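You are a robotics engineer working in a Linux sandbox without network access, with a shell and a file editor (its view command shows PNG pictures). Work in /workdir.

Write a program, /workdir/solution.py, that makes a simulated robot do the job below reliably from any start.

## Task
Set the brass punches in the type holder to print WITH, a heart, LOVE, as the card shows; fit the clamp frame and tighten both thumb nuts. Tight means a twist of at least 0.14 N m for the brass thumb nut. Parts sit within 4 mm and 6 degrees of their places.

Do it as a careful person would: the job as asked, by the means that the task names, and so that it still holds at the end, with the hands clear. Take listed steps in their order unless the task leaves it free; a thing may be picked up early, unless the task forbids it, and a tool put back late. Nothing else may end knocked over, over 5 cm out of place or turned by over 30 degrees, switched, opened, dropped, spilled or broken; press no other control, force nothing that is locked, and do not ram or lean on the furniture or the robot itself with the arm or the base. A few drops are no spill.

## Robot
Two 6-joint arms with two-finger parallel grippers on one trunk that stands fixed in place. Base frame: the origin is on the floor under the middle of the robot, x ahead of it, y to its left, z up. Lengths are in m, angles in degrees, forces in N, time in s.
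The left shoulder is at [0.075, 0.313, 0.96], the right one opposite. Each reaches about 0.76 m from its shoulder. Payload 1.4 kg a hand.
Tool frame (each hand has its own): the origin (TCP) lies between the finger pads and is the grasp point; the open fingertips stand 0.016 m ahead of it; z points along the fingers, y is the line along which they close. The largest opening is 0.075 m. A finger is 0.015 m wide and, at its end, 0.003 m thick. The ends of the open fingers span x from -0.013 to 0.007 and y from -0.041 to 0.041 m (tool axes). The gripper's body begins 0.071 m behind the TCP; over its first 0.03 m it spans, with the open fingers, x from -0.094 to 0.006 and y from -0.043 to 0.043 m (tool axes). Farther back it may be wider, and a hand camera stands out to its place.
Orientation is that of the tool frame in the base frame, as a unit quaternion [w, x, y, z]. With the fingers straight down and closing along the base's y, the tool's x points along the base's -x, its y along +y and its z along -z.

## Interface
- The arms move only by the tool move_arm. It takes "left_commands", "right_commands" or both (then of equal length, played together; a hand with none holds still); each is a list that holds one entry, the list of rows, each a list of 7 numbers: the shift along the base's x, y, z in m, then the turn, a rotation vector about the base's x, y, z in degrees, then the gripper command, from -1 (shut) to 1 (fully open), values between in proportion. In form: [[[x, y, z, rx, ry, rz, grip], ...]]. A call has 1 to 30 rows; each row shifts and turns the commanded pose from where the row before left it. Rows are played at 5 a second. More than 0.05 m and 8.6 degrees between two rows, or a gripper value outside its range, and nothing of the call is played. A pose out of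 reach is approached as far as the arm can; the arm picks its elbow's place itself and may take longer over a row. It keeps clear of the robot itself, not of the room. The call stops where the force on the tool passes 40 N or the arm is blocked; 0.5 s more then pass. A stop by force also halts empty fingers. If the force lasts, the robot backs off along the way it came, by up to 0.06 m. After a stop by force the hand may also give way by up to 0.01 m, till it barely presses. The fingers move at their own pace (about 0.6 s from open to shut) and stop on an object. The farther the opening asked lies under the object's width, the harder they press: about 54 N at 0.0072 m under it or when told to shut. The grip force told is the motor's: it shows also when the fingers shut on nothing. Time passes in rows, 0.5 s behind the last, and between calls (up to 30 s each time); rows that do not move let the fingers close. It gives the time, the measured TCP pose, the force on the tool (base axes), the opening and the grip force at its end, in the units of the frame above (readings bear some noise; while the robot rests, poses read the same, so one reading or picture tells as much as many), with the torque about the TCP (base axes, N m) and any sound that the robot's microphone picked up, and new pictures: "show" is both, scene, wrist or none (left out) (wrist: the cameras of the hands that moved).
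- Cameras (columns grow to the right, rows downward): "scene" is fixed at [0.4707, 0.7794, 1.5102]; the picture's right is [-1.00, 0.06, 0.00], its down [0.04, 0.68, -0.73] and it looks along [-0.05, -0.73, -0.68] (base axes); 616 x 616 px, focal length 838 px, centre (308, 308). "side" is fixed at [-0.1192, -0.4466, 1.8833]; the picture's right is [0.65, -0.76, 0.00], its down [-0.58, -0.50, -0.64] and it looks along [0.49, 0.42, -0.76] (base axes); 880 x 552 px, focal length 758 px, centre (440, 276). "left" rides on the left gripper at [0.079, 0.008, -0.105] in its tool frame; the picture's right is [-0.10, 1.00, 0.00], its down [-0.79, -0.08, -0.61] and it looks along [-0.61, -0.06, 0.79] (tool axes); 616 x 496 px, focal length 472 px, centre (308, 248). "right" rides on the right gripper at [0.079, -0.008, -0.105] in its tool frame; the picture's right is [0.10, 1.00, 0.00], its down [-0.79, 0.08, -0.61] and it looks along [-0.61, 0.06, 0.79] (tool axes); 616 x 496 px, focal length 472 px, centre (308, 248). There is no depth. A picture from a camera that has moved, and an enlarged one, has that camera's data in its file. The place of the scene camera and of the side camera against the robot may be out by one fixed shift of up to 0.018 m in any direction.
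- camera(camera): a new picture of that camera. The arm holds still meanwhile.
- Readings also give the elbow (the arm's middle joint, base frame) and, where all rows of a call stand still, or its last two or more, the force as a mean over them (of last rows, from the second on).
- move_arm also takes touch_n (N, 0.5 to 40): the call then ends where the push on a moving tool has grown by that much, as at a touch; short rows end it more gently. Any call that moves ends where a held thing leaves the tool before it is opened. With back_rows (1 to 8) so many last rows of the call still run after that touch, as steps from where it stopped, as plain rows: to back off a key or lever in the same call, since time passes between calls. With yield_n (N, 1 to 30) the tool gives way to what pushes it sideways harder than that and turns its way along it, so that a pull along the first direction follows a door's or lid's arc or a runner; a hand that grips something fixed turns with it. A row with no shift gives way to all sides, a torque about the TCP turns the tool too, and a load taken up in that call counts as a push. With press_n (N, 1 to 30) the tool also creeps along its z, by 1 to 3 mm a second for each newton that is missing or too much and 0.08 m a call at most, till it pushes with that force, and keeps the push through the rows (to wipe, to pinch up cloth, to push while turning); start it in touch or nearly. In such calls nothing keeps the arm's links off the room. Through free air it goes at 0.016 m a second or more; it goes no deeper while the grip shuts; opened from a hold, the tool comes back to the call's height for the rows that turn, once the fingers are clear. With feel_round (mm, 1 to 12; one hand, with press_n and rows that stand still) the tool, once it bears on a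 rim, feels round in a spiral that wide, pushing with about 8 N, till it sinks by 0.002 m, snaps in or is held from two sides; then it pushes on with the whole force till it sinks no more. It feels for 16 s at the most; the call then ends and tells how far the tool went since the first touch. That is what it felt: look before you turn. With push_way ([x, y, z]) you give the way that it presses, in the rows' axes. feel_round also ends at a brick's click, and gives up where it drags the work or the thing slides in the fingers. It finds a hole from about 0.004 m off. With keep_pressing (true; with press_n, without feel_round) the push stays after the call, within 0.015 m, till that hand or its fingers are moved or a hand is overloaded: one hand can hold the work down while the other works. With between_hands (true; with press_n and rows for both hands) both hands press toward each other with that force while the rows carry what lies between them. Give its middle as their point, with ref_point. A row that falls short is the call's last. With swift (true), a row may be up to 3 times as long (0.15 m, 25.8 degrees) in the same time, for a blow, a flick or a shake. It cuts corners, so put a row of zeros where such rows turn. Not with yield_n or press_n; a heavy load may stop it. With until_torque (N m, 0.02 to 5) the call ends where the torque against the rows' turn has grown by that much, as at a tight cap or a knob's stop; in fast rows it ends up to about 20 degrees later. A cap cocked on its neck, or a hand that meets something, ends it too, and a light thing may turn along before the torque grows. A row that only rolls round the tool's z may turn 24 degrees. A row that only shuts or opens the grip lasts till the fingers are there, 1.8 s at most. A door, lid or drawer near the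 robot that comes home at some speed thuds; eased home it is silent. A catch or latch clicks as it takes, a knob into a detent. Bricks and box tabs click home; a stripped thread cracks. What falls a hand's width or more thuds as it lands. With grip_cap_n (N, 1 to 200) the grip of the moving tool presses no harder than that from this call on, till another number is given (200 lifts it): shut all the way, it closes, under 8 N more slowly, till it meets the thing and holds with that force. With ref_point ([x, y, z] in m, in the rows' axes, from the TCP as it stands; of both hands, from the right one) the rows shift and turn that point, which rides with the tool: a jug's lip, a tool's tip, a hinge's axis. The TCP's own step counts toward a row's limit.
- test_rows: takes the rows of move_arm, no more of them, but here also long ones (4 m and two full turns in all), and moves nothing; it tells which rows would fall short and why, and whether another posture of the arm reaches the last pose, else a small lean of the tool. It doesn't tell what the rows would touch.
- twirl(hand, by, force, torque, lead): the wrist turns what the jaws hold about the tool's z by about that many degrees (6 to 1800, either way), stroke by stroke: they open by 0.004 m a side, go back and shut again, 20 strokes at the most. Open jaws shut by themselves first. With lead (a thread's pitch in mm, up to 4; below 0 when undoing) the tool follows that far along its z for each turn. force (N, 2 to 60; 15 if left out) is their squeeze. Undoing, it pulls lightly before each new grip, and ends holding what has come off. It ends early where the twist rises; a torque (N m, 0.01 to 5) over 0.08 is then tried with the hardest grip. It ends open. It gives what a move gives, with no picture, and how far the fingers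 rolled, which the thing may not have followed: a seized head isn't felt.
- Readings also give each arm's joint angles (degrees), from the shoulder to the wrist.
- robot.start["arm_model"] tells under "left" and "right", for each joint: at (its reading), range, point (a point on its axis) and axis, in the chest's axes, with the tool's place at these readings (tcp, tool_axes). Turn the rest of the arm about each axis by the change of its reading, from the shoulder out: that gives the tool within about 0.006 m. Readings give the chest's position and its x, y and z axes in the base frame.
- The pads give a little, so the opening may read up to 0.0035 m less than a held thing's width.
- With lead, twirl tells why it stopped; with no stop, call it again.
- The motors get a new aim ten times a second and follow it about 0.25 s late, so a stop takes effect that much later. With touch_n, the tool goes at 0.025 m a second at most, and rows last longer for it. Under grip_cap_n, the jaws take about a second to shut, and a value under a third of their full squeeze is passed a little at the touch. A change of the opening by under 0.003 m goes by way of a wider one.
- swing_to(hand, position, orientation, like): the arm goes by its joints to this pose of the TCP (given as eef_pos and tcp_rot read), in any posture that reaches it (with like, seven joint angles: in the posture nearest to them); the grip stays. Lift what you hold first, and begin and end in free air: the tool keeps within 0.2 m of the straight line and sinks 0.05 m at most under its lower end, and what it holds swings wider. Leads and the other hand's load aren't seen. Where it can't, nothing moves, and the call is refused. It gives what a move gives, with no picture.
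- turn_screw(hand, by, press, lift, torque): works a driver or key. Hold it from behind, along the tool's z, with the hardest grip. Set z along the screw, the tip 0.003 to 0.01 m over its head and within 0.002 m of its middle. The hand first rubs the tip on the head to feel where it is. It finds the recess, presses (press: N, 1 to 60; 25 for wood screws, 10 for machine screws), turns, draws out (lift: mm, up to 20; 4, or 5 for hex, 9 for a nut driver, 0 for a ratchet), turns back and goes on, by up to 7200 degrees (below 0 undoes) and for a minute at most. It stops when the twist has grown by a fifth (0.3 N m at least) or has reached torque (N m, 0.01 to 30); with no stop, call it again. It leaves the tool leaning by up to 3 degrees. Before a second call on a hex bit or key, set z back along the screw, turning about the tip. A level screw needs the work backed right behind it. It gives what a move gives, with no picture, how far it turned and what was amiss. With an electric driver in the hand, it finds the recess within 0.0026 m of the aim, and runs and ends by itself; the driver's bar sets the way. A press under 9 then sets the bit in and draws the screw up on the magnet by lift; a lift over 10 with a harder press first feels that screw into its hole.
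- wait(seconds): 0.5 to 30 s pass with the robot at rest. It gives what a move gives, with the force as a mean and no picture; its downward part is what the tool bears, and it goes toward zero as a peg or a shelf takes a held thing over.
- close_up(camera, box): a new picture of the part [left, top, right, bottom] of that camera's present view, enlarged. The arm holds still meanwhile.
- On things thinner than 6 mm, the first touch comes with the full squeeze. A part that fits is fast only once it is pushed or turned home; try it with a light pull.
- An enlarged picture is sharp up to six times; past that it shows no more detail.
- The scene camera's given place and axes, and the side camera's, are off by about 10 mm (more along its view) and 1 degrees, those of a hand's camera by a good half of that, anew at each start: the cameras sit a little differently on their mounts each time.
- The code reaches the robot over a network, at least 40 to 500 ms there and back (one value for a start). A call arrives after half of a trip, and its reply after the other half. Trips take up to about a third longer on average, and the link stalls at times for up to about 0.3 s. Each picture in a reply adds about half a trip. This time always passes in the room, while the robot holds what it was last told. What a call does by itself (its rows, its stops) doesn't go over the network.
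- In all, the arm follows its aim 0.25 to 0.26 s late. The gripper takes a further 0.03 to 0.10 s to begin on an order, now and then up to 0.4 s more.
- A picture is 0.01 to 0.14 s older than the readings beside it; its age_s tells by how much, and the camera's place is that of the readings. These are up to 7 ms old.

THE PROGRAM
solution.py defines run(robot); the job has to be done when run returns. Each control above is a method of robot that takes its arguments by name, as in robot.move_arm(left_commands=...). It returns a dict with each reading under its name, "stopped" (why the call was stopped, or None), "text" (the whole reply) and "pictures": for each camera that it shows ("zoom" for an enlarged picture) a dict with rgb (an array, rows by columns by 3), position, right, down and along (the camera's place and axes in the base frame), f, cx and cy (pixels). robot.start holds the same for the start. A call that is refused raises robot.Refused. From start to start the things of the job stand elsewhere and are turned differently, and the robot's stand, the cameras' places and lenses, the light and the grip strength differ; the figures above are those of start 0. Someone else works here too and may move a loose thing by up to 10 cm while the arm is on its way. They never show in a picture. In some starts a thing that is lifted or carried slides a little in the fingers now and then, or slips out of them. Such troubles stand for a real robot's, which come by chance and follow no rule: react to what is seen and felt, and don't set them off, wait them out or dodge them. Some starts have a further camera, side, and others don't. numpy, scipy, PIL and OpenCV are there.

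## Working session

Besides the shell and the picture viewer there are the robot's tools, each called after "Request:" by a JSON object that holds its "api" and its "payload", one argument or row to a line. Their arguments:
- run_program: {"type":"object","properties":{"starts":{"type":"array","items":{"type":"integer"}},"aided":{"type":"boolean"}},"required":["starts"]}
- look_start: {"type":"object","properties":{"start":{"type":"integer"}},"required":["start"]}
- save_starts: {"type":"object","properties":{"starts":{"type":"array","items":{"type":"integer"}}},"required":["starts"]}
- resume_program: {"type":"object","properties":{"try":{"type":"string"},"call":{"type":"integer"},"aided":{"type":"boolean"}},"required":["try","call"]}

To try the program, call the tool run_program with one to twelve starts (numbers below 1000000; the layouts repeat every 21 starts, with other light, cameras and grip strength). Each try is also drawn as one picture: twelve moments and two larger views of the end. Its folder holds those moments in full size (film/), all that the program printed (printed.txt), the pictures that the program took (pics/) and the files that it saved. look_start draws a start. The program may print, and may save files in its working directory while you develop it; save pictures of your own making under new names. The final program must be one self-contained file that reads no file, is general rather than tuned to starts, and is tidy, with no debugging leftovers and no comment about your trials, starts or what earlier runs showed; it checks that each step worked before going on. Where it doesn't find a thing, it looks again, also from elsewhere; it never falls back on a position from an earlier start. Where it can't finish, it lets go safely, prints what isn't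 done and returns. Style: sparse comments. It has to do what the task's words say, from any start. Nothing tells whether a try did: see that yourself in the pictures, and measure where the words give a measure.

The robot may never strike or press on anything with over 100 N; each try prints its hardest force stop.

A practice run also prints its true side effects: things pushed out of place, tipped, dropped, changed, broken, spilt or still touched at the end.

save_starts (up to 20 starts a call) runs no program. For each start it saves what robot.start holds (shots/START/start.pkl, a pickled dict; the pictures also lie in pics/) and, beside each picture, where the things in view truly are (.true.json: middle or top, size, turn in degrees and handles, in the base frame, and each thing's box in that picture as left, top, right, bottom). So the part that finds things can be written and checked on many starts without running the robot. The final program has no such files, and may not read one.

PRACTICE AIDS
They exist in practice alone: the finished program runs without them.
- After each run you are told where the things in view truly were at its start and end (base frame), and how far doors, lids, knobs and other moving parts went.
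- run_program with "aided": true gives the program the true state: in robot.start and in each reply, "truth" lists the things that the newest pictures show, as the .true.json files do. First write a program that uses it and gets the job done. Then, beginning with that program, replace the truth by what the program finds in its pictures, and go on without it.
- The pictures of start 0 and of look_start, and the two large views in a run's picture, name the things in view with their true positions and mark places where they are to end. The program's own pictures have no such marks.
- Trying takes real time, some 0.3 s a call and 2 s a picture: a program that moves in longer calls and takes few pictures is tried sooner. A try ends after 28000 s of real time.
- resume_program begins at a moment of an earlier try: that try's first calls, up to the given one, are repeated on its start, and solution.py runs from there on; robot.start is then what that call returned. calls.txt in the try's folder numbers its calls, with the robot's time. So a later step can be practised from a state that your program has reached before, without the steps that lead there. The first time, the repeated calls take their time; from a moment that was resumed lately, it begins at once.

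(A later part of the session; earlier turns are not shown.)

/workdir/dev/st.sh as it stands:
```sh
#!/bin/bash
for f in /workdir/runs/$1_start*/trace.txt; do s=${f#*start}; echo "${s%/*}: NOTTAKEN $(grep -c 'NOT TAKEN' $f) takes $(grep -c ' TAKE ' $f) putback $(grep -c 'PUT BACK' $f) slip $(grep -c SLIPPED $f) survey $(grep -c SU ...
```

Request:
{"api": "run_program", "payload": {
  "starts": [40,41,45,48,51,54,58,60,1024,1029,1031,1035],
  "aided": true
}}

```text
start 40: the program ran to its end; ended at 1600 s after 800 calls; force stops 0; side effects: none; picture: runs/035_start40/film.png
truly, at the start (base frame, m): type holder middle [0.53, -0.022, 0.775], turned -90.0 degrees; letter w punch middle [0.581, 0.015, 0.772], turned 93.0 degrees; letter i punch middle [0.37, 0.332, 0.772], turned 63.0 degrees; letter t punch middle [0.481, 0.056, 0.772], turned -142.0 degrees; letter h punch middle [0.48, -0.031, 0.772], turned 173.0 degrees; heart punch middle [0.604, 0.115, 0.768], turned -175.0 degrees; letter l punch middle [0.384, 0.245, 0.777], turned 53.0 degrees; letter o punch middle [0.488, 0.246, 0.78], turned 162.0 degrees; letter v punch middle [0.372, 0.064, 0.772], turned 78.0 degrees; letter e punch middle [0.369, 0.01, 0.772], turned 41.0 degrees; clamp frame middle [0.43, -0.022, 0.774], turned -90.0 degrees; brass thumb nut middle [0.343, -0.04, 0.765], turned 54.0 degrees; brass thumb nut middle [0.422, -0.217, 0.765], turned 26.0 degrees; frame rest middle [0.43, -0.022, 0.766], turned -90.0 degrees; letter n punch middle [0.481, 0.184, 0.78], turned -98.0 degrees; setting card middle [0.5, -0.235, 0.815], turned -95.0 degrees
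truly, at the end (base frame, m): type holder middle [0.356, -0.179, 0.775], turned -86.0 degrees; letter w punch middle [0.361, -0.237, 0.782], turned -86.0 degrees; letter i punch middle [0.36, -0.221, 0.782], turned 94.0 degrees; letter t punch middle [0.359, -0.21, 0.782], turned -86.0 degrees; letter h punch middle [0.357, -0.195, 0.782], turned 94.0 degrees; heart punch middle [0.356, -0.178, 0.782], turned -86.0 degrees; letter l punch middle [0.355, -0.165, 0.782], turned -86.0 degrees; letter o punch middle [0.354, -0.15, 0.782], turned 94.0 degrees; letter v punch middle [0.353, -0.134, 0.782], turned -86.0 degrees; letter e punch middle [0.352, -0.12, 0.782], turned -86.0 degrees; clamp frame middle [0.357, -0.18, 0.778], turned -86.0 degrees; brass thumb nut middle [0.364, -0.279, 0.786], turned -132.0 degrees; brass thumb nut middle [0.349, -0.08, 0.786], turned -26.0 degrees; setting card middle [0.5, -0.235, 0.815], turned -95.0 degrees; type board middle [0.483, 0.203, 0.765], turned -98.0 degrees; letter n punch middle [0.481, 0.184, 0.78], turned -98.0 degrees
cwd /workdir/runs/035_start40
The type is set and both nuts are tight.
calls 800 pics 161 t 1599.5 cpu 168

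start 41: the program ran to its end; ended at 3053 s after 1950 calls; force stops 0; side effects: none; picture: runs/035_start41/film.png
truly, at the start (base frame, m): type holder middle [0.561, 0.015, 0.775], turned -92.0 degrees; letter w punch middle [0.351, 0.263, 0.772], turned -40.0 degrees; letter i punch middle [0.58, 0.162, 0.772], turned 47.0 degrees; letter t punch middle [0.363, 0.357, 0.767], turned 90.0 degrees; letter h punch middle [0.446, 0.399, 0.772], turned 137.0 degrees; heart punch middle [0.578, 0.379, 0.772], turned 11.0 degrees; letter l punch middle [0.396, 0.42, 0.772], turned -10.0 degrees; letter o punch middle [0.504, 0.17, 0.783], turned -125.0 degrees; letter v punch middle [0.589, 0.266, 0.772], turned -11.0 degrees; letter e punch middle [0.437, 0.144, 0.766], turned 99.0 degrees; clamp frame middle [0.454, 0.01, 0.774], turned -92.0 degrees; brass thumb nut middle [0.397, -0.116, 0.765], turned -44.0 degrees; brass thumb nut middle [0.387, -0.022, 0.765], turned 77.0 degrees; frame rest middle [0.454, 0.01, 0.766], turned -92.0 degrees; letter n punch middle [0.468, 0.231, 0.78], turned -90.0 degrees; type board middle [0.468, 0.25, 0.765], turned -90.0 degrees
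truly, at the end (base frame, m): type holder middle [0.388, -0.174, 0.775], turned -83.0 degrees; letter w punch middle [0.451, -0.178, 0.772], turned -80.0 degrees; letter i punch middle [0.395, -0.229, 0.775], turned -77.0 degrees; letter t punch middle [0.392, -0.202, 0.782], turned -83.0 degrees; letter h punch middle [0.39, -0.187, 0.782], turned -83.0 degrees; heart punch middle [0.388, -0.171, 0.782], turned -83.0 degrees; letter l punch middle [0.387, -0.157, 0.782], turned -83.0 degrees; letter o punch middle [0.385, -0.142, 0.782], turned -83.0 degrees; letter v punch middle [0.383, -0.126, 0.782], turned -83.0 degrees; letter e punch middle [0.381, -0.112, 0.782], turned -83.0 degrees; clamp frame middle [0.454, 0.01, 0.774], turned -92.0 degrees; brass thumb nut middle [0.386, 0.042, 0.765], turned -106.0 degrees; brass thumb nut middle [0.387, -0.022, 0.765], turned 77.0 degrees; setting card middle [0.54, -0.194, 0.815], turned -90.0 degrees; frame rest middle [0.454, 0.01, 0.766], turned -92.0 degrees; plywood plaque middle [0.665, -0.18, 0.764], turned -102.0 degrees
cwd /workdir/runs/035_start41
Traceback (most recent call last):
  File "solution.py", line 2145, in run
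    try: main(Spy(robot))
         ~~~~^^^^^^^^^^^^
  File "solution.py", line 2248, in main
    try: _run(robot)
         ~~~~^^^^^^^
  File "solution.py", line 2090, in run
    job.work()
    ~~~~~~~~^^
  File "solution.py", line 2061, in work
    if not self.step():
           ~~~~~~~~~^^
  File "solution.py", line 2122, in g
    if before: before(*a,**k)
               ~~~~~~^^^^^^^^
  File "solution.py", line 2180, in checkpoint
    if NOW[0]>LIMIT[0]: raise Enough()
                        ^^^^^^^^^^^^^^
<run_path>.Enough

calls 1950 pics 220 t 3052.4 cpu 195

start 45: the program ran to its end; ended at 1227 s after 698 calls; force stops 0; side effects: none; picture: runs/035_start45/film.png
truly, at the start (base frame, m): type holder middle [0.598, -0.09, 0.775], turned 83.0 degrees; letter w punch middle [0.559, 0.32, 0.772], turned -2.0 degrees; letter i punch middle [0.445, -0.084, 0.772], turned -59.0 degrees; letter t punch middle [0.625, 0.134, 0.772], turned -11.0 degrees; letter h punch middle [0.516, 0.314, 0.772], turned -166.0 degrees; heart punch middle [0.39, 0.057, 0.772], turned -68.0 degrees; letter l punch middle [0.461, 0.34, 0.772], turned -180.0 degrees; letter o punch middle [0.497, 0.174, 0.783], turned 90.0 degrees; letter v punch middle [0.505, 0.224, 0.783], turned 161.0 degrees; letter e punch middle [0.427, -0.023, 0.772], turned -81.0 degrees; clamp frame middle [0.508, -0.083, 0.774], turned -95.0 degrees; brass thumb nut middle [0.501, -0.238, 0.765], turned 107.0 degrees; brass thumb nut middle [0.428, -0.191, 0.765], turned -3.0 degrees; frame rest middle [0.508, -0.083, 0.766], turned -95.0 degrees; setting card middle [0.59, -0.294, 0.815], turned -90.0 degrees; letter n punch middle [0.518, 0.131, 0.78], turned -90.0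 degrees
truly, at the end (base frame, m): type holder middle [0.421, -0.23, 0.775], turned 91.0 degrees; letter w punch middle [0.422, -0.288, 0.782], turned -89.0 degrees; letter i punch middle [0.421, -0.272, 0.782], turned -89.0 degrees; letter t punch middle [0.421, -0.261, 0.782], turned -89.0 degrees; letter h punch middle [0.421, -0.246, 0.782], turned 91.0 degrees; heart punch middle [0.421, -0.229, 0.782], turned -89.0 degrees; letter l punch middle [0.421, -0.215, 0.782], turned -89.0 degrees; letter o punch middle [0.42, -0.201, 0.782], turned 91.0 degrees; letter v punch middle [0.42, -0.184, 0.782], turned -89.0 degrees; letter e punch middle [0.42, -0.17, 0.782], turned -89.0 degrees; clamp frame middle [0.421, -0.231, 0.778], turned -89.0 degrees; brass thumb nut middle [0.422, -0.33, 0.786], turned -130.0 degrees; brass thumb nut middle [0.419, -0.13, 0.786], turned 118.0 degrees; setting card middle [0.59, -0.294, 0.815], turned -90.0 degrees; type board middle [0.518, 0.15, 0.765], turned -90.0 degrees; letter n punch middle [0.518, 0.131, 0.78], turned -90.0 degrees
cwd /workdir/runs/035_start45
The type is set and both nuts are tight.
calls 698 pics 133 t 1227.2 cpu 127

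start 48: the program ran to its end; ended at 1234 s after 719 calls; force stops 0; side effects: none; picture: runs/035_start48/film.png
truly, at the start (base frame, m): type holder middle [0.552, -0.182, 0.775], turned -86.0 degrees; letter w punch middle [0.516, 0.204, 0.772], turned 170.0 degrees; letter i punch middle [0.479, 0.146, 0.783], turned 0.0 degrees; letter t punch middle [0.622, -0.017, 0.783], turned -60.0 degrees; letter h punch middle [0.538, -0.016, 0.783], turned 55.0 degrees; heart punch middle [0.582, 0.216, 0.772], turned -80.0 degrees; letter l punch middle [0.413, 0.035, 0.772], turned 41.0 degrees; letter o punch middle [0.397, 0.089, 0.772], turned 144.0 degrees; letter v punch middle [0.41, -0.038, 0.772], turned -134.0 degrees; letter e punch middle [0.628, -0.148, 0.772], turned -129.0 degrees; clamp frame middle [0.48, -0.172, 0.774], turned -90.0 degrees; brass thumb nut middle [0.465, -0.388, 0.765], turned 32.0 degrees; brass thumb nut middle [0.407, -0.422, 0.765], turned -17.0 degrees; frame rest middle [0.48, -0.172, 0.766], turned -90.0 degrees; setting card middle [0.551, -0.391, 0.815], turned -90.0 degrees; letter n punch middle [0.534, 0.045, 0.78], turned -91.0 degrees
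truly, at the end (base frame, m): type holder middle [0.405, -0.187, 0.775], turned -92.0 degrees; letter w punch middle [0.403, -0.245, 0.782], turned -92.0 degrees; letter i punch middle [0.404, -0.229, 0.782], turned -92.0 degrees; letter t punch middle [0.404, -0.218, 0.782], turned -92.0 degrees; letter h punch middle [0.404, -0.202, 0.782], turned -92.0 degrees; heart punch middle [0.405, -0.186, 0.782], turned -92.0 degrees; letter l punch middle [0.406, -0.172, 0.782], turned -92.0 degrees; letter o punch middle [0.406, -0.158, 0.782], turned 88.0 degrees; letter v punch middle [0.407, -0.141, 0.782], turned -92.0 degrees; letter e punch middle [0.407, -0.127, 0.782], turned -92.0 degrees; clamp frame middle [0.406, -0.188, 0.778], turned -92.0 degrees; brass thumb nut middle [0.402, -0.287, 0.786], turned 168.0 degrees; brass thumb nut middle [0.408, -0.087, 0.786], turned 32.0 degrees; setting card middle [0.551, -0.391, 0.815], turned -90.0 degrees; frame rest middle [0.48, -0.172, 0.766], turned -90.0 degrees
cwd /workdir/runs/035_start48
The type is set and both nuts are tight.
calls 719 pics 143 t 1234.4 cpu 157

start 51: the program ran to its end; ended at 1389 s after 742 calls; force stops 0; side effects: none; picture: runs/035_start51/film.png
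truly, at the start (base frame, m): type holder middle [0.569, -0.134, 0.775], turned -93.0 degrees; letter w punch middle [0.394, 0.063, 0.772], turned 165.0 degrees; letter i punch middle [0.422, -0.125, 0.772], turned -138.0 degrees; letter t punch middle [0.636, 0.028, 0.772], turned 67.0 degrees; letter h punch middle [0.489, 0.128, 0.782], turned -117.0 degrees; heart punch middle [0.419, -0.051, 0.772], turned 15.0 degrees; letter l punch middle [0.637, 0.077, 0.772], turned -120.0 degrees; letter o punch middle [0.472, 0.037, 0.783], turned 32.0 degrees; letter v punch middle [0.471, 0.293, 0.772], turned -131.0 degrees; letter e punch middle [0.441, 0.081, 0.78], turned -151.0 degrees; clamp frame middle [0.491, -0.111, 0.774], turned -91.0 degrees; brass thumb nut middle [0.439, -0.301, 0.765], turned 133.0 degrees; brass thumb nut middle [0.497, -0.263, 0.765], turned -146.0 degrees; letter n punch middle [0.501, 0.087, 0.78], turned -88.0 degrees; type board middle [0.5, 0.106, 0.765], turned -88.0 degrees; letter f punch middle [0.563, 0.09, 0.78], turned -88.0 degrees
truly, at the end (base frame, m): type holder middle [0.411, -0.266, 0.775], turned -91.0 degrees; letter w punch middle [0.41, -0.323, 0.782], turned -91.0 degrees; letter i punch middle [0.41, -0.308, 0.782], turned -91.0 degrees; letter t punch middle [0.411, -0.297, 0.782], turned -91.0 degrees; letter h punch middle [0.411, -0.281, 0.782], turned -91.0 degrees; heart punch middle [0.411, -0.265, 0.782], turned -91.0 degrees; letter l punch middle [0.412, -0.251, 0.782], turned -91.0 degrees; letter o punch middle [0.412, -0.237, 0.782], turned 89.0 degrees; letter v punch middle [0.412, -0.22, 0.782], turned -91.0 degrees; letter e punch middle [0.413, -0.206, 0.782], turned -91.0 degrees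; clamp frame middle [0.412, -0.267, 0.778], turned -91.0 degrees; brass thumb nut middle [0.413, -0.166, 0.786], turned 115.0 degrees; brass thumb nut middle [0.409, -0.366, 0.786], turned 35.0 degrees; setting card middle [0.601, -0.342, 0.815], turned -91.0 degrees; frame rest middle [0.491, -0.111, 0.766], turned -91.0 degrees; letter a punch middle [0.56, 0.166, 0.78], turned -88.0 degrees
cwd /workdir/runs/035_start51
The type is set and both nuts are tight.
calls 742 pics 138 t 1388.8 cpu 155

start 54: the program ran to its end; ended at 1337 s after 719 calls; force stops 0; side effects: none; picture: runs/035_start54/film.png
truly, at the start (base frame, m): type holder middle [0.576, -0.134, 0.775], turned -90.0 degrees; letter w punch middle [0.413, -0.05, 0.772], turned -131.0 degrees; letter i punch middle [0.385, 0.098, 0.772], turned -5.0 degrees; letter t punch middle [0.548, 0.23, 0.772], turned 87.0 degrees; letter h punch middle [0.429, 0.027, 0.783], turned -172.0 degrees; heart punch middle [0.486, 0.268, 0.772], turned -60.0 degrees; letter l punch middle [0.638, 0.123, 0.772], turned -100.0 degrees; letter o punch middle [0.427, 0.222, 0.772], turned -146.0 degrees; letter v punch middle [0.423, -0.106, 0.772], turned -174.0 degrees; letter e punch middle [0.472, 0.221, 0.772], turned -11.0 degrees; clamp frame middle [0.48, -0.122, 0.774], turned -90.0 degrees; brass thumb nut middle [0.469, -0.33, 0.765], turned 125.0 degrees; brass thumb nut middle [0.423, -0.255, 0.765], turned 47.0 degrees; frame rest middle [0.48, -0.122, 0.766], turned -90.0 degrees; letter n punch middle [0.518, 0.081, 0.78], turned -90.0 degrees; setting card middle [0.59, -0.344, 0.815], turned -90.0 degrees
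truly, at the end (base frame, m): type holder middle [0.408, -0.292, 0.775], turned -85.0 degrees; letter w punch middle [0.413, -0.349, 0.782], turned -85.0 degrees; letter i punch middle [0.412, -0.334, 0.782], turned -86.0 degrees; letter t punch middle [0.411, -0.322, 0.782], turned -85.0 degrees; letter h punch middle [0.41, -0.307, 0.782], turned -85.0 degrees; heart punch middle [0.408, -0.291, 0.782], turned -85.0 degrees; letter l punch middle [0.407, -0.277, 0.782], turned -85.0 degrees; letter o punch middle [0.406, -0.263, 0.782], turned 95.0 degrees; letter v punch middle [0.405, -0.246, 0.782], turned -85.0 degrees; letter e punch middle [0.403, -0.232, 0.782], turned -85.0 degrees; clamp frame middle [0.408, -0.291, 0.778], turned -86.0 degrees; brass thumb nut middle [0.416, -0.392, 0.786], turned -27.0 degrees; brass thumb nut middle [0.4, -0.192, 0.786], turned -177.0 degrees; setting card middle [0.59, -0.344, 0.815], turned -90.0 degrees; frame rest middle [0.48, -0.122, 0.766], turned -90.0 degrees; letter a punch middle [0.58, 0.157, 0.78], turned -90.0 degrees
cwd /workdir/runs/035_start54
The type is set and both nuts are tight.
calls 719 pics 137 t 1336.5 cpu 126

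start 58: the program ran to its end; ended at 1030 s after 657 calls; force stops 0; side effects: type t on the floor; picture: runs/035_start58/film.png
truly, at the start (base frame, m): type holder middle [0.586, -0.024, 0.775], turned -88.0 degrees; letter w punch middle [0.412, 0.107, 0.772], turned 26.0 degrees; letter i punch middle [0.451, 0.335, 0.772], turned -101.0 degrees; letter t punch middle [0.518, 0.354, 0.772], turned -39.0 degrees; letter h punch middle [0.629, 0.188, 0.772], turned 154.0 degrees; heart punch middle [0.414, 0.03, 0.772], turned -16.0 degrees; letter l punch middle [0.574, 0.319, 0.772], turned 163.0 degrees; letter o punch middle [0.633, 0.271, 0.772], turned -107.0 degrees; letter v punch middle [0.424, 0.39, 0.772], turned 156.0 degrees; letter e punch middle [0.544, 0.119, 0.783], turned 5.0 degrees; clamp frame middle [0.481, -0.034, 0.774], turned -85.0 degrees; brass thumb nut middle [0.449, -0.217, 0.765], turned 46.0 degrees; brass thumb nut middle [0.457, -0.275, 0.765], turned -153.0 degrees; frame rest middle [0.481, -0.034, 0.766], turned -85.0 degrees; letter n punch middle [0.518, 0.181, 0.78], turned -90.0 degrees; setting card middle [0.595, -0.245, 0.815], turned -83.0 degrees
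truly, at the end (base frame, m): type holder middle [0.394, -0.114, 0.775], turned -90.0 degrees; letter w punch middle [0.395, -0.172, 0.782], turned -90.0 degrees; letter i punch middle [0.395, -0.156, 0.782], turned -90.0 degrees; letter t punch middle [1.131, 0.548, 0.011], turned -8.0 degrees; letter h punch middle [0.629, 0.188, 0.772], turned 154.0 degrees; heart punch middle [0.414, 0.03, 0.772], turned -16.0 degrees; letter l punch middle [0.574, 0.319, 0.772], turned 163.0 degrees; letter o punch middle [0.633, 0.271, 0.772], turned -107.0 degrees; letter v punch middle [0.424, 0.39, 0.772], turned 156.0 degrees; letter e punch middle [0.544, 0.119, 0.783], turned 5.0 degrees; clamp frame middle [0.481, -0.034, 0.774], turned -85.0 degrees; brass thumb nut middle [0.449, -0.217, 0.765], turned 46.0 degrees; brass thumb nut middle [0.457, -0.275, 0.765], turned -153.0 degrees; type board middle [0.518, 0.2, 0.765], turned -90.0 degrees; letter n punch middle [0.518, 0.181, 0.78], turned -90.0 degrees; letter a punch middle [0.58, 0.257, 0.78], turned -90.0 degrees
cwd /workdir/runs/035_start58
Stopped: a part is nowhere to be seen.
Not done: the punches T H heart L O V E, the clamp frame, 2 of the nuts.
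calls 657 pics 286 t 1030.2 cpu 181

start 60: the program ran to its end; ended at 1128 s after 693 calls; force stops 0; side effects: none; picture: runs/035_start60/film.png
truly, at the start (base frame, m): type holder middle [0.53, -0.122, 0.775], turned -90.0 degrees; letter w punch middle [0.58, 0.045, 0.772], turned 171.0 degrees; letter i punch middle [0.422, 0.145, 0.783], turned 129.0 degrees; letter t punch middle [0.382, -0.055, 0.772], turned -172.0 degrees; letter h punch middle [0.405, 0.204, 0.772], turned 124.0 degrees; heart punch middle [0.354, -0.01, 0.772], turned -53.0 degrees; letter l punch middle [0.478, 0.253, 0.772], turned -35.0 degrees; letter o punch middle [0.483, -0.061, 0.772], turned 0.0 degrees; letter v punch middle [0.549, 0.28, 0.772], turned -47.0 degrees; letter e punch middle [0.345, 0.115, 0.772], turned -59.0 degrees; clamp frame middle [0.43, -0.122, 0.774], turned -90.0 degrees; brass thumb nut middle [0.581, -0.234, 0.765], turned -63.0 degrees; brass thumb nut middle [0.393, -0.348, 0.765], turned 40.0 degrees; frame rest middle [0.43, -0.122, 0.766], turned -90.0 degrees; setting card middle [0.498, -0.35, 0.815], turned -91.0 degrees; letter n punch middle [0.468, 0.081, 0.78], turned -90.0 degrees
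truly, at the end (base frame, m): type holder middle [0.356, -0.206, 0.775], turned -91.0 degrees; letter w punch middle [0.356, -0.264, 0.782], turned -90.0 degrees; letter i punch middle [0.356, -0.248, 0.782], turned 89.0 degrees; letter t punch middle [0.356, -0.237, 0.782], turned -91.0 degrees; letter h punch middle [0.357, -0.221, 0.782], turned 89.0 degrees; heart punch middle [0.357, -0.205, 0.782], turned -91.0 degrees; letter l punch middle [0.357, -0.191, 0.782], turned -91.0 degrees; letter o punch middle [0.357, -0.177, 0.782], turned -91.0 degrees; letter v punch middle [0.357, -0.16, 0.782], turned -91.0 degrees; letter e punch middle [0.357, -0.146, 0.782], turned -91.0 degrees; clamp frame middle [0.357, -0.207, 0.778], turned -91.0 degrees; brass thumb nut middle [0.358, -0.106, 0.786], turned -94.0 degrees; brass thumb nut middle [0.355, -0.306, 0.786], turned 8.0 degrees; setting card middle [0.498, -0.35, 0.815], turned -91.0 degrees; frame rest middle [0.43, -0.122, 0.766], turned -90.0 degrees; letter a punch middle [0.53, 0.157, 0.78], turned -90.0 degrees
cwd /workdir/runs/035_start60
The type is set and both nuts are tight.
calls 693 pics 135 t 1127.8 cpu 119

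start 1024: the program ran to its end; ended at 1368 s after 624 calls; force stops 0; side effects: none; picture: runs/035_start1024/film.png
truly, at the start (base frame, m): type holder middle [0.586, -0.024, 0.775], turned -88.0 degrees; letter w punch middle [0.412, 0.107, 0.772], turned 26.0 degrees; letter i punch middle [0.451, 0.335, 0.772], turned -101.0 degrees; letter t punch middle [0.518, 0.354, 0.772], turned -39.0 degrees; letter h punch middle [0.629, 0.188, 0.772], turned 154.0 degrees; heart punch middle [0.414, 0.03, 0.772], turned -16.0 degrees; letter l punch middle [0.574, 0.319, 0.772], turned 163.0 degrees; letter o punch middle [0.633, 0.271, 0.772], turned -107.0 degrees; letter v punch middle [0.424, 0.39, 0.772], turned 156.0 degrees; letter e punch middle [0.544, 0.119, 0.783], turned 5.0 degrees; clamp frame middle [0.481, -0.034, 0.774], turned -85.0 degrees; brass thumb nut middle [0.449, -0.217, 0.765], turned 46.0 degrees; brass thumb nut middle [0.457, -0.276, 0.765], turned -153.0 degrees; letter n punch middle [0.518, 0.181, 0.78], turned -90.0 degrees; type board middle [0.518, 0.2, 0.765], turned -90.0 degrees; frame rest middle [0.481, -0.034, 0.766], turned -85.0 degrees
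truly, at the end (base frame, m): type holder middle [0.396, -0.085, 0.785], turned -88.0 degrees; letter w punch middle [0.412, 0.107, 0.772], turned 26.0 degrees; letter i punch middle [0.451, 0.335, 0.772], turned -101.0 degrees; letter t punch middle [0.518, 0.354, 0.772], turned -39.0 degrees; letter h punch middle [0.629, 0.188, 0.772], turned 154.0 degrees; heart punch middle [0.413, 0.031, 0.772], turned -16.0 degrees; letter l punch middle [0.574, 0.319, 0.772], turned 163.0 degrees; letter o punch middle [0.633, 0.271, 0.772], turned -107.0 degrees; letter v punch middle [0.424, 0.39, 0.772], turned 156.0 degrees; letter e punch middle [0.544, 0.119, 0.783], turned 5.0 degrees; clamp frame middle [0.481, -0.034, 0.774], turned -85.0 degrees; brass thumb nut middle [0.449, -0.217, 0.765], turned 46.0 degrees; brass thumb nut middle [0.457, -0.276, 0.765], turned -153.0 degrees; type board middle [0.518, 0.2, 0.765], turned -90.0 degrees; letter n punch middle [0.518, 0.181, 0.78], turned -90.0 degrees; letter a punch middle [0.58, 0.257, 0.78], turned -90.0 degrees
cwd /workdir/runs/035_start1024
Stopped: a part is nowhere to be seen.
Not done: the punches W I T H heart L O V E, the clamp frame, 2 of the nuts.
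calls 624 pics 326 t 1368.0 cpu 594

start 1029: the program ran to its end; ended at 3048 s after 1968 calls; force stops 0; side effects: none; picture: runs/035_start1029/film.png
truly, at the start (base frame, m): type holder middle [0.653, -0.033, 0.775], turned -92.0 degrees; letter w punch middle [0.486, 0.035, 0.772], turned 25.0 degrees; letter i punch middle [0.544, 0.3, 0.764], turned 102.0 degrees; letter t punch middle [0.46, 0.216, 0.772], turned -91.0 degrees; letter h punch middle [0.495, 0.157, 0.783], turned 78.0 degrees; heart punch middle [0.686, 0.246, 0.772], turned -48.0 degrees; letter l punch middle [0.533, 0.344, 0.772], turned -162.0 degrees; letter o punch middle [0.682, 0.143, 0.772], turned -15.0 degrees; letter v punch middle [0.614, 0.34, 0.772], turned 82.0 degrees; letter e punch middle [0.451, 0.236, 0.766], turned -117.0 degrees; clamp frame middle [0.559, -0.036, 0.774], turned -94.0 degrees; brass thumb nut middle [0.492, -0.052, 0.765], turned 175.0 degrees; brass thumb nut middle [0.489, -0.165, 0.765], turned -24.0 degrees; setting card middle [0.634, -0.248, 0.815], turned -95.0 degrees
truly, at the end (base frame, m): type holder middle [0.473, -0.196, 0.775], turned -89.0 degrees; letter w punch middle [0.474, -0.253, 0.782], turned -89.0 degrees; letter i punch middle [0.474, -0.238, 0.782], turned 91.0 degrees; letter t punch middle [0.473, -0.226, 0.782], turned -89.0 degrees; letter h punch middle [0.473, -0.211, 0.782], turned -89.0 degrees; heart punch middle [0.473, -0.195, 0.782], turned -89.0 degrees; letter l punch middle [0.473, -0.181, 0.782], turned -89.0 degrees; letter o punch middle [0.473, -0.166, 0.782], turned -89.0 degrees; letter v punch middle [0.472, -0.15, 0.782], turned -89.0 degrees; letter e punch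 middle [0.472, -0.136, 0.782], turned -89.0 degrees; clamp frame middle [0.474, -0.195, 0.779], turned -89.0 degrees; brass thumb nut middle [0.474, -0.296, 0.786], turned 40.0 degrees; brass thumb nut middle [0.554, -0.196, 0.765], turned -124.0 degrees; setting card middle [0.634, -0.248, 0.815], turned -95.0 degrees; frame rest middle [0.56, -0.036, 0.766], turned -94.0 degrees; plywood plaque middle [0.765, -0.23, 0.764], turned -102.0 degrees
cwd /workdir/runs/035_start1029
Traceback (most recent call last):
  File "solution.py", line 2145, in run
    try: main(Spy(robot))
         ~~~~^^^^^^^^^^^^
  File "solution.py", line 2248, in main
    try: _run(robot)
         ~~~~^^^^^^^
  File "solution.py", line 2090, in run
    job.work()
    ~~~~~~~~^^
  File "solution.py", line 2061, in work
    if not self.step():
           ~~~~~~~~~^^
  File "solution.py", line 2122, in g
    if before: before(*a,**k)
               ~~~~~~^^^^^^^^
  File "solution.py", line 2180, in checkpoint
    if NOW[0]>LIMIT[0]: raise Enough()
                        ^^^^^^^^^^^^^^
<run_path>.Enough

calls 1968 pics 218 t 3047.2 cpu 212

start 1031: the program ran to its end; ended at 2344 s after 1359 calls; force stops 0; side effects: none; picture: runs/035_start1031/film.png
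truly, at the start (base frame, m): type holder middle [0.568, -0.078, 0.775], turned -93.0 degrees; letter w punch middle [0.5, 0.245, 0.777], turned -153.0 degrees; letter i punch middle [0.516, 0.334, 0.772], turned 45.0 degrees; letter t punch middle [0.489, 0.135, 0.783], turned -179.0 degrees; letter h punch middle [0.434, 0.197, 0.783], turned -153.0 degrees; heart punch middle [0.43, 0.013, 0.772], turned 26.0 degrees; letter l punch middle [0.546, 0.069, 0.783], turned 61.0 degrees; letter o punch middle [0.637, -0.003, 0.772], turned 1.0 degrees; letter v punch middle [0.417, -0.04, 0.772], turned 120.0 degrees; letter e punch middle [0.596, 0.288, 0.772], turned -70.0 degrees; clamp frame middle [0.49, -0.078, 0.774], turned -94.0 degrees; brass thumb nut middle [0.421, -0.101, 0.765], turned -101.0 degrees; brass thumb nut middle [0.498, -0.24, 0.765], turned -164.0 degrees; frame rest middle [0.49, -0.078, 0.766], turned -94.0 degrees; letter n punch middle [0.522, 0.129, 0.78], turned -90.0 degrees; setting card middle [0.582, -0.286, 0.815], turned -89.0 degrees
truly, at the end (base frame, m): type holder middle [0.416, -0.245, 0.775], turned -90.0 degrees; letter w punch middle [0.416, -0.303, 0.782], turned -90.0 degrees; letter i punch middle [0.416, -0.288, 0.782], turned -90.0 degrees; letter t punch middle [0.416, -0.276, 0.782], turned -90.0 degrees; letter h punch middle [0.416, -0.261, 0.782], turned -90.0 degrees; heart punch middle [0.416, -0.245, 0.782], turned -90.0 degrees; letter l punch middle [0.416, -0.231, 0.782], turned -90.0 degrees; letter o punch middle [0.416, -0.216, 0.782], turned -90.0 degrees; letter v punch middle [0.416, -0.2, 0.782], turned -90.0 degrees; letter e punch middle [0.417, -0.185, 0.782], turned -90.0 degrees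; clamp frame middle [0.416, -0.246, 0.778], turned -90.0 degrees; brass thumb nut middle [0.417, -0.145, 0.786], turned 105.0 degrees; brass thumb nut middle [0.415, -0.345, 0.792], turned -25.0 degrees; setting card middle [0.582, -0.286, 0.815], turned -89.0 degrees; type board middle [0.522, 0.148, 0.765], turned -90.0 degrees; letter n punch middle [0.522, 0.129, 0.78], turned -90.0 degrees
cwd /workdir/runs/035_start1031
Stopped: a part cannot be taken where it lies.
Not done: 2 of the nuts.
calls 1359 pics 568 t 2343.8 cpu 607

start 1035: the program ran to its end; ended at 2029 s after 962 calls; force stops 0; side effects: none; picture: runs/035_start1035/film.png
truly, at the start (base frame, m): type holder middle [0.552, -0.182, 0.775], turned -86.0 degrees; letter w punch middle [0.516, 0.204, 0.772], turned 170.0 degrees; letter i punch middle [0.479, 0.146, 0.783], turned 0.0 degrees; letter t punch middle [0.622, -0.017, 0.783], turned -60.0 degrees; letter h punch middle [0.538, -0.016, 0.783], turned 55.0 degrees; heart punch middle [0.582, 0.216, 0.772], turned -80.0 degrees; letter l punch middle [0.413, 0.035, 0.772], turned 41.0 degrees; letter o punch middle [0.397, 0.089, 0.772], turned 144.0 degrees; letter v punch middle [0.41, -0.038, 0.772], turned -134.0 degrees; letter e punch middle [0.628, -0.148, 0.772], turned -129.0 degrees; clamp frame middle [0.48, -0.172, 0.774], turned -90.0 degrees; brass thumb nut middle [0.465, -0.388, 0.765], turned 32.0 degrees; brass thumb nut middle [0.407, -0.422, 0.765], turned -17.0 degrees; frame rest middle [0.48, -0.172, 0.766], turned -90.0 degrees; setting card middle [0.551, -0.391, 0.815], turned -90.0 degrees; letter n punch middle [0.534, 0.045, 0.78], turned -91.0 degrees
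truly, at the end (base frame, m): type holder middle [0.403, -0.196, 0.775], turned -90.0 degrees; letter w punch middle [0.403, -0.254, 0.782], turned -90.0 degrees; letter i punch middle [0.403, -0.238, 0.782], turned 90.0 degrees; letter t punch middle [0.403, -0.227, 0.782], turned -90.0 degrees; letter h punch middle [0.403, -0.212, 0.782], turned 90.0 degrees; heart punch middle [0.403, -0.196, 0.782], turned -90.0 degrees; letter l punch middle [0.403, -0.182, 0.782], turned -90.0 degrees; letter o punch middle [0.403, -0.167, 0.782], turned 90.0 degrees; letter v punch middle [0.402, -0.151, 0.782], turned -90.0 degrees; letter e punch middle [0.402, -0.137, 0.782], turned -90.0 degrees; clamp frame middle [0.401, -0.196, 0.789], turned -90.0 degrees; brass thumb nut middle [0.465, -0.388, 0.765], turned 32.0 degrees; brass thumb nut middle [0.407, -0.422, 0.765], turned -17.0 degrees; setting card middle [0.551, -0.391, 0.815], turned -90.0 degrees; frame rest middle [0.48, -0.172, 0.766], turned -90.0 degrees
cwd /workdir/runs/035_start1035
Stopped: a part is nowhere to be seen.
Not done: the clamp frame, 2 of the nuts.
calls 962 pics 334 t 2028.5 cpu 662
```

```bash
cd /workdir && dev/st.sh 035; for s in 41 58; do echo == $s; grep "TAKE\|TROUBLE\|SURVEY\|SLIP\|NUDGE\| set " runs/035_start$s/trace.txt | cut -c1-150 | head -70; done
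```

```text
1024: NOTTAKEN 0 takes 1 putback 0 slip 1 survey 20 trouble 6 failed 0 holdF 0 goF 1 strokes 0 nutmiss 0 pushes 1
1029: NOTTAKEN 2 takes 37 putback 9 slip 5 survey 1 trouble 5 failed 1 holdF 8 goF 15 strokes 0 nutmiss 0 pushes 259
1031: NOTTAKEN 4 takes 35 putback 0 slip 10 survey 27 trouble 15 failed 0 holdF 0 goF 2 strokes 0 nutmiss 0 pushes 56
1035: NOTTAKEN 1 takes 21 putback 0 slip 4 survey 21 trouble 9 failed 0 holdF 0 goF 1 strokes 0 nutmiss 0 pushes 42
40: NOTTAKEN 2 takes 28 putback 0 slip 1 survey 1 trouble 1 failed 1 holdF 1 goF 2 strokes 24 nutmiss 0 pushes 56
41: NOTTAKEN 3 takes 37 putback 10 slip 2 survey 1 trouble 2 failed 10 holdF 0 goF 39 strokes 0 nutmiss 0 pushes 295
45: NOTTAKEN 1 takes 21 putback 0 slip 0 survey 1 trouble 0 failed 0 holdF 1 goF 1 strokes 23 nutmiss 0 pushes 46
48: NOTTAKEN 1 takes 21 putback 0 slip 0 survey 1 trouble 0 failed 0 holdF 0 goF 1 strokes 25 nutmiss 0 pushes 50
51: NOTTAKEN 7 takes 28 putback 0 slip 0 survey 1 trouble 0 failed 0 holdF 0 goF 3 strokes 24 nutmiss 0 pushes 49
54: NOTTAKEN 1 takes 22 putback 0 slip 1 survey 1 trouble 1 failed 0 holdF 0 goF 2 strokes 24 nutmiss 0 pushes 46
58: NOTTAKEN 0 takes 6 putback 0 slip 0 survey 20 trouble 5 failed 0 holdF 1 goF 0 strokes 0 nutmiss 0 pushes 10
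60: NOTTAKEN 0 takes 21 putback 0 slip 0 survey 1 trouble 0 failed 0 holdF 0 goF 0 strokes 23 nutmiss 0 pushes 42
== 41
 10 p4      18 SURVEY
 50 p30     99 TAKE nut [ 401.5 -122.7  760. ] yaw -1.1 tilt 0.0 right lean 0 slant 0 w21.8 sp34 k0 c0.16 -> [393.  38. 760.] yaw -60.0 tilt 0.0
 67 p33    130 TAKE holder [566.5   8.9 760. ] yaw -92.5 tilt 0.0 right lean 30 slant 30 w10.5 sp22 k108 c0.89 -> [ 392. -176.  760.] yaw -84.0 tilt 0
 84 p36    164 TAKE W [356.5 260.5 760. ] yaw -40.3 tilt 0.1 left lean 0 slant 0 w21.5 sp34 k90000 c0.30 -> [382.  93. 760.] yaw -30.0 tilt 0.0
102 p39    194 TAKE W [381.6  91.6 759.9] yaw -29.7 tilt 0.0 right lean 0 slant 0 w18.0 sp30 k-1 c0.03 
136 p43    249   set W [53.8  0.   9.8] yaw 0.0 tilt 0.0
136 p43    249 TAKE I [586.6 158.  759.9] yaw 46.7 tilt 0.0 left lean 18 slant 0 w9.0 sp21 k270018 c0.41 -> [382.  93. 760.] yaw 150.0 tilt 0.0
151 p46    280 TAKE I [381.1  91.7 759.9] yaw 149.4 tilt 0.2 right lean 0 slant 0 w18.0 sp30 k-181 c0.02 
171 p50    318   set I [42.1  0.   9.8] yaw 180.0 tilt 0.0
171 p50    318 TAKE T? [370.  343.3 767. ] yaw 4.2 tilt 90.0 left lean 18 slant 0 w18.0 sp30 k72 c0.98 -> [382.   93.  762.7] yaw -45.0 tilt 22.6
190 p53    355 TAKE T? [380.3  94.2 760. ] yaw -44.6 tilt 0.1 right lean 12 slant 0 w14.0 sp26 k90012 c0.31 -> [ 459. -182.  760.] yaw -90.0 tilt 0.0
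194 p55    366   NOT TAKEN op 26.70
194 p55    366 TAKE T [380.9  95.4 760. ] yaw 134.9 tilt 0.1 right lean 0 slant 0 w18.0 sp30 k-1 c0.08 
220 p59    411   set T [31.   0.   9.8] yaw 0.0 tilt 0.0
220 p59    411 TAKE H [452.8 396.9 760. ] yaw -43.2 tilt 0.1 left lean 0 slant 0 w16.5 sp29 k90000 c0.30 -> [382.  93. 760.] yaw 150.0 tilt 0.0
240 p62    449 TAKE H [382.1  93.8 760. ] yaw 149.5 tilt 0.0 right lean 0 slant 0 w18.0 sp30 k-181 c0.05 
264 p66    492   set H [15.8  0.   9.8] yaw 180.0 tilt 0.0
264 p66    492 TAKE heart [586.2 376.3 760. ] yaw 10.4 tilt 0.1 left lean 12 slant 0 w18.0 sp30 k12 c0.37 -> [382.  93. 760.] yaw -30.0 tilt 0.0
283 p69    527 TAKE heart [383.1  92.6 760. ] yaw -29.7 tilt 0.0 right lean 0 slant 0 w18.0 sp30 k-1 c0.04 
305 p73    567   set heart [-1.1  0.   9.8] yaw 0.0 tilt 0.0
305 p73    567 TAKE L [402.2 418.1 760. ] yaw -9.8 tilt 0.1 left lean 0 slant 0 w12.0 sp24 k90000 c0.30 -> [382.  93. 760.] yaw -30.0 tilt 0.0
323 p76    600 TAKE L [381.9  90.6 760. ] yaw -29.7 tilt 0.0 right lean 0 slant 0 w18.0 sp30 k-1 c0.02 
345 p80    640   set L [-14.3   0.    9.8] yaw 0.0 tilt 0.0
345 p80    640 TAKE O [511.1 166.4 771. ] yaw -125.6 tilt 0.2 left lean 0 slant 0 w18.0 sp30 k180000 c0.30 -> [382.  93. 760.] yaw 150.0 tilt 0.0
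361 p83    670 TAKE O [382.5  92.5 760. ] yaw 150.0 tilt 0.1 right lean 0 slant 0 w18.0 sp30 k-181 c0.03 
373 p84    694 TROUBLE the right hand lost what it held
373 p84    694 SLIPPED/RECOVER right O op 0.00
377 p86    697 TAKE A? [419.1  35.9 766.5] yaw 108.4 tilt 88.5 left lean 46 slant 0 w18.0 sp25 k179958 c2.07 -> [382.   93.  764.1] yaw 135.0 tilt 27.
381 p88    713   NOT TAKEN op 25.10
381 p88    713 TAKE O [418.6  34.3 767.7] yaw -73.8 tilt 87.1 left lean 21 slant 0 w18.0 sp25 k-66 c1.98 -> [371.    5.  763.9] yaw 75.0 tilt 26.6
395 p91    752 TAKE O [369.5   6.  760. ] yaw 74.0 tilt 0.1 right lean 0 slant 0 w18.0 sp30 k-181 c0.00 
426 p95    802   set O [-29.4   0.    9.8] yaw 180.0 tilt 0.0
426 p95    802 TAKE V [596.2 262.2 760. ] yaw -10.7 tilt 0.1 left lean 18 slant 0 w18.0 sp30 k18 c0.40 -> [382.  93. 760.] yaw -30.0 tilt 0.0
446 p98    838 TAKE V [383.1  93.3 760. ] yaw -29.7 tilt 0.1 right lean 0 slant 0 w18.0 sp30 k-1 c0.04 
453 p102   850   NOT TAKEN op 30.00
453 p102   850 TAKE V [358.5  44.6 760. ] yaw -30.0 tilt 0.1 right lean 0 slant 0 w18.0 sp30 k-1 c0.00 
484 p106   898   set V [-45.3   0.    9.8] yaw 0.0 tilt 0.0
484 p106   898 TAKE E? [441.9 152.1 766.5] yaw -22.8 tilt 89.9 right lean 36 slant 0 w18.0 sp30 k179946 c1.09 -> [ 338.  -248.   761.2] yaw 90.0 tilt 
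498 p109   926 TAKE E [ 336.9 -246.7  760. ] yaw 88.0 tilt 0.1 right lean 0 slant 0 w18.0 sp30 k-1 c0.00 
519 p113   963   set E [-59.6   0.    9.8] yaw 0.0 tilt 0.0
531 p120   976 TAKE W [ 398.7 -234.9  769.8] yaw -83.3 tilt 0.1 right lean 0 slant 0 w18.0 sp30 k0 c0.31 -> [ 459. -182.  760.] yaw -90.0 tilt 0.0
548 p123  1007 TAKE W [ 458.1 -182.6  760. ] yaw -90.1 tilt 0.1 right lean 0 slant 0 w18.0 sp30 k-1 c0.02 
677 p133  1201   set W FAILED [ 9.2 66.4 -0. ] yaw -6.2 tilt 0.1
677 p133  1201 TAKE W [ 459.2 -182.1  760. ] yaw -89.8 tilt 0.1 right lean 0 slant 0 w18.0 sp30 k-1 c0.04 
830 p143  1424   set W FAILED [ 9.9 66.3 -0. ] yaw -6.3 tilt 0.0
830 p143  1424 TAKE W [ 459.3 -183.   759.9] yaw -89.9 tilt 0.0 right lean 0 slant 0 w18.0 sp30 k-1 c0.06 
968 p152  1626   set W FAILED [ 9.1 63.9 -0. ] yaw -6.1 tilt 0.0
968 p152  1626 TAKE W [ 456.9 -182.4  760. ] yaw -89.7 tilt 0.0 right lean 0 slant 0 w18.0 sp30 k-1 c0.08 
1109 p161  1830   set W FAILED [ 7.5 65.1  0. ] yaw -6.1 tilt 0.1
1109 p161  1830 TAKE W [ 458.  -180.8  760. ] yaw -89.7 tilt 0.1 right lean 0 slant 0 w18.0 sp30 k-1 c0.10 
1121 p162  1848 TROUBLE the right hand lost what it held
1121 p162  1848 SLIPPED/RECOVER right W op 0.00
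1125 p164  1851 TAKE W [ 462.4 -182.2  760. ] yaw -80.8 tilt 0.1 right lean 0 slant 0 w18.0 sp30 k-1 c0.00 
1264 p173  2055   set W FAILED [ 9.6 67.2 -0. ] yaw 3.4 tilt 0.1
1264 p173  2055 TAKE W [ 460.3 -182.6  760. ] yaw -80.2 tilt 0.1 right lean 0 slant 0 w18.0 sp30 k-1 c0.02 
1398 p183  2251   set W FAILED [10.4 66.   0. ] yaw 3.4 tilt 0.1
1398 p183  2251 TAKE W [ 459.4 -183.5  760. ] yaw -80.1 tilt 0.1 right lean 0 slant 0 w18.0 sp30 k-1 c0.04 
1530 p192  2444   set W FAILED [10.8 64.5 -0. ] yaw 3.7 tilt 0.1
1530 p192  2444 TAKE W [ 458.  -183.9  760. ] yaw -79.8 tilt 0.1 right lean 0 slant 0 w18.0 sp30 k-1 c0.06 
1674 p201  2652   set W FAILED [11.3 63.3 -0. ] yaw 3.9 tilt 0.1
1674 p201  2652 TAKE W [ 456.9 -184.7  760. ] yaw -79.5 tilt 0.1 right lean 0 slant 0 w18.0 sp30 k-1 c0.08 
1810 p210  2851   set W FAILED [11.1 62.5 -0.1] yaw 3.6 tilt 0.1
1810 p210  2851 TAKE W [ 456.1 -184.7  759.9] yaw -79.8 tilt 0.1 right lean 0 slant 0 w18.0 sp30 k-1 c0.10 
1950 p220  3052   set W FAILED [10.7 62.8 -0. ] yaw 3.5 tilt 0.1
== 58
 10 p4      16 SURVEY
 49 p29     82 TAKE holder [598.3 -22.5 760. ] yaw -88.1 tilt 0.0 right lean 25 slant 25 w10.5 sp22 k108 c0.85 -> [ 404. -116.  760.] yaw -90.0 tilt 0
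 63 p32    110 TAKE W [422.6 106.5 760. ] yaw 26.1 tilt 0.0 right lean 18 slant 0 w18.0 sp30 k18 c0.22 -> [ 415. -292.  760.] yaw -75.0 tilt 0.0
 77 p35    133 TAKE W [ 415.5 -292.1  760. ] yaw -74.9 tilt 0.0 right lean 0 slant 0 w18.0 sp30 k-1 c0.00 
 97 p39    157   set W [53.6  0.   9.8] yaw 0.0 tilt 0.0
 97 p39    157 TAKE I [463.1 336.7 757.8] yaw -100.7 tilt 2.0 left lean 2 slant 0 w9.0 sp21 k90000 c0.48 -> [393.  49. 760.] yaw -30.0 tilt 0.0
113 p42    183 TAKE I [393.2  49.3 760. ] yaw -30.0 tilt 0.0 right lean 0 slant 0 w18.0 sp30 k-1 c0.00 
134 p46    217   set I [41.4  0.   9.8] yaw 0.0 tilt 0.0
134 p46    217 TAKE T [528.4 355.1 760.1] yaw -38.8 tilt 0.1 left lean 0 slant 0 w18.0 sp30 k0 c0.48 -> [393.  49. 760.] yaw -30.0 tilt 0.0
153 p50    245 SURVEY
178 p62    284 SURVEY
204 p74    324 SURVEY
230 p86    365 TROUBLE a part is nowhere to be seen
230 p86    365 SURVEY
256 p98    406 SURVEY
282 p110   447 SURVEY
309 p123   489 SURVEY
335 p135   530 TROUBLE a part is nowhere to be seen
335 p135   530 SURVEY
362 p148   573 SURVEY
389 p161   615 SURVEY
416 p174   657 SURVEY
443 p187   699 TROUBLE a part is nowhere to be seen
443 p187   699 SURVEY
469 p199   741 SURVEY
496 p212   783 SURVEY
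523 p225   822 SURVEY
550 p238   863 TROUBLE a part is nowhere to be seen
550 p238   863 SURVEY
576 p250   904 SURVEY
602 p262   942 SURVEY
628 p274   980 SURVEY
654 p286  1023 TROUBLE a part is nowhere to be seen
```

```bash
cd /workdir && cat dev/t.sh dev/mv.py | head -50; awk '$1>=134 && $1<=153' runs/035_start58/trace.txt | cut -c1-200
```

```text
#!/bin/bash
# t.sh RUN [skip] [n] : trace without routine sightings
grep -v "MAP\| dq \|saw . holder\|saw . board\|saw . card\|miss . card\|miss . board" runs/$1/trace.txt | tail -n +${2:-1} | head -${3:-70} | cut -c1-${4:-420}
"mv.py RUN first last [word] : the moves (sum of rows), readings and the truth of a thing"
import pickle,numpy as np,sys
np.set_printoptions(suppress=True,linewidth=200)
LOG,st=pickle.load(open('/workdir/runs/%s/log.pkl'%sys.argv[1],'rb')); prev={}
for i in range(int(sys.argv[2])-1,int(sys.argv[3])):
    n,k,r=LOG[i]; s=''
    for h in ('left','right'):
        if h+'_commands' in k:
            R=np.array(k[h+'_commands'][0]); p=np.array(r[h+'_eef_pos'])
            s+='%s rows %d cmd %s %s got %s F %s op %.1f'%(h[0],len(R),(R[:,:3].sum(0)*1e3).round(1),R[:,3:6].sum(0).round(1),((p-prev.get(h,p))*1e3).round(1),np.round(r[h+'_force']),r[h+'_opening']*1e3); prev[h]=p
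    t=[(t['centre'],t['yaw'],t['tilt']) for t in r.get('truth') or [] if len(sys.argv)>4 and sys.argv[4] in t['name']]
    print(i+1,n[:4],s,t or '')
134 p46    217   saw r holder [ 405.7 -115.9  760. ] yaw -89.5 tilt 0.0 d [ 0.2 -0.4 -0. ] sup 0.84 tint 0.38 let 0.00 sh 0.69
134 p46    217   set I [41.4  0.   9.8] yaw 0.0 tilt 0.0
134 p46    217 CK 134
134 p46    217 TAKE T [528.4 355.1 760.1] yaw -38.8 tilt 0.1 left lean 0 slant 0 w18.0 sp30 k0 c0.48 -> [393.  49. 760.] yaw -30.0 tilt 0.0
139 p47    227     go True n 2 err [-0.3  0.4 -0.5] 0.5 F [6. 1. 1.] 
142 p47    230     go True n 3 err [ 0.5 -0.2 -0.1] 0.1 F [-7.  1. -1.] 
144 p47    233     push [ 0.  0. 28.] 1 F [ 5.  1. -2.] 
144 p47    233   took op 17.20
146 p48    238   hold True d [-0.3 -0.3 -0.7] [-0.  -0.1 -0. ] sup 0.87 let 0.94 sh 0.67
147 p48    240     go True n 1 err [-0.2 -0.5  2.7] 0.5 F [-6.  4.  1.] 
149 p48    242     go True n 2 err [-0.6 -0.9 -0.4] 0.3 F [-5.  4.  3.] 
150 p48    243    ## move_arm None ['heard: thud']
151 p48    245    ## move_arm None ['heard: thud, thud']
151 p48    245     go True n 1 err [-0.6  0.2 -3. ] 0.5 F [-0.  0. -3.] 
152 p49    245   miss l T
153 p50    245   miss l T
153 p50    245 CK 153
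153 p50    245 SURVEY
```

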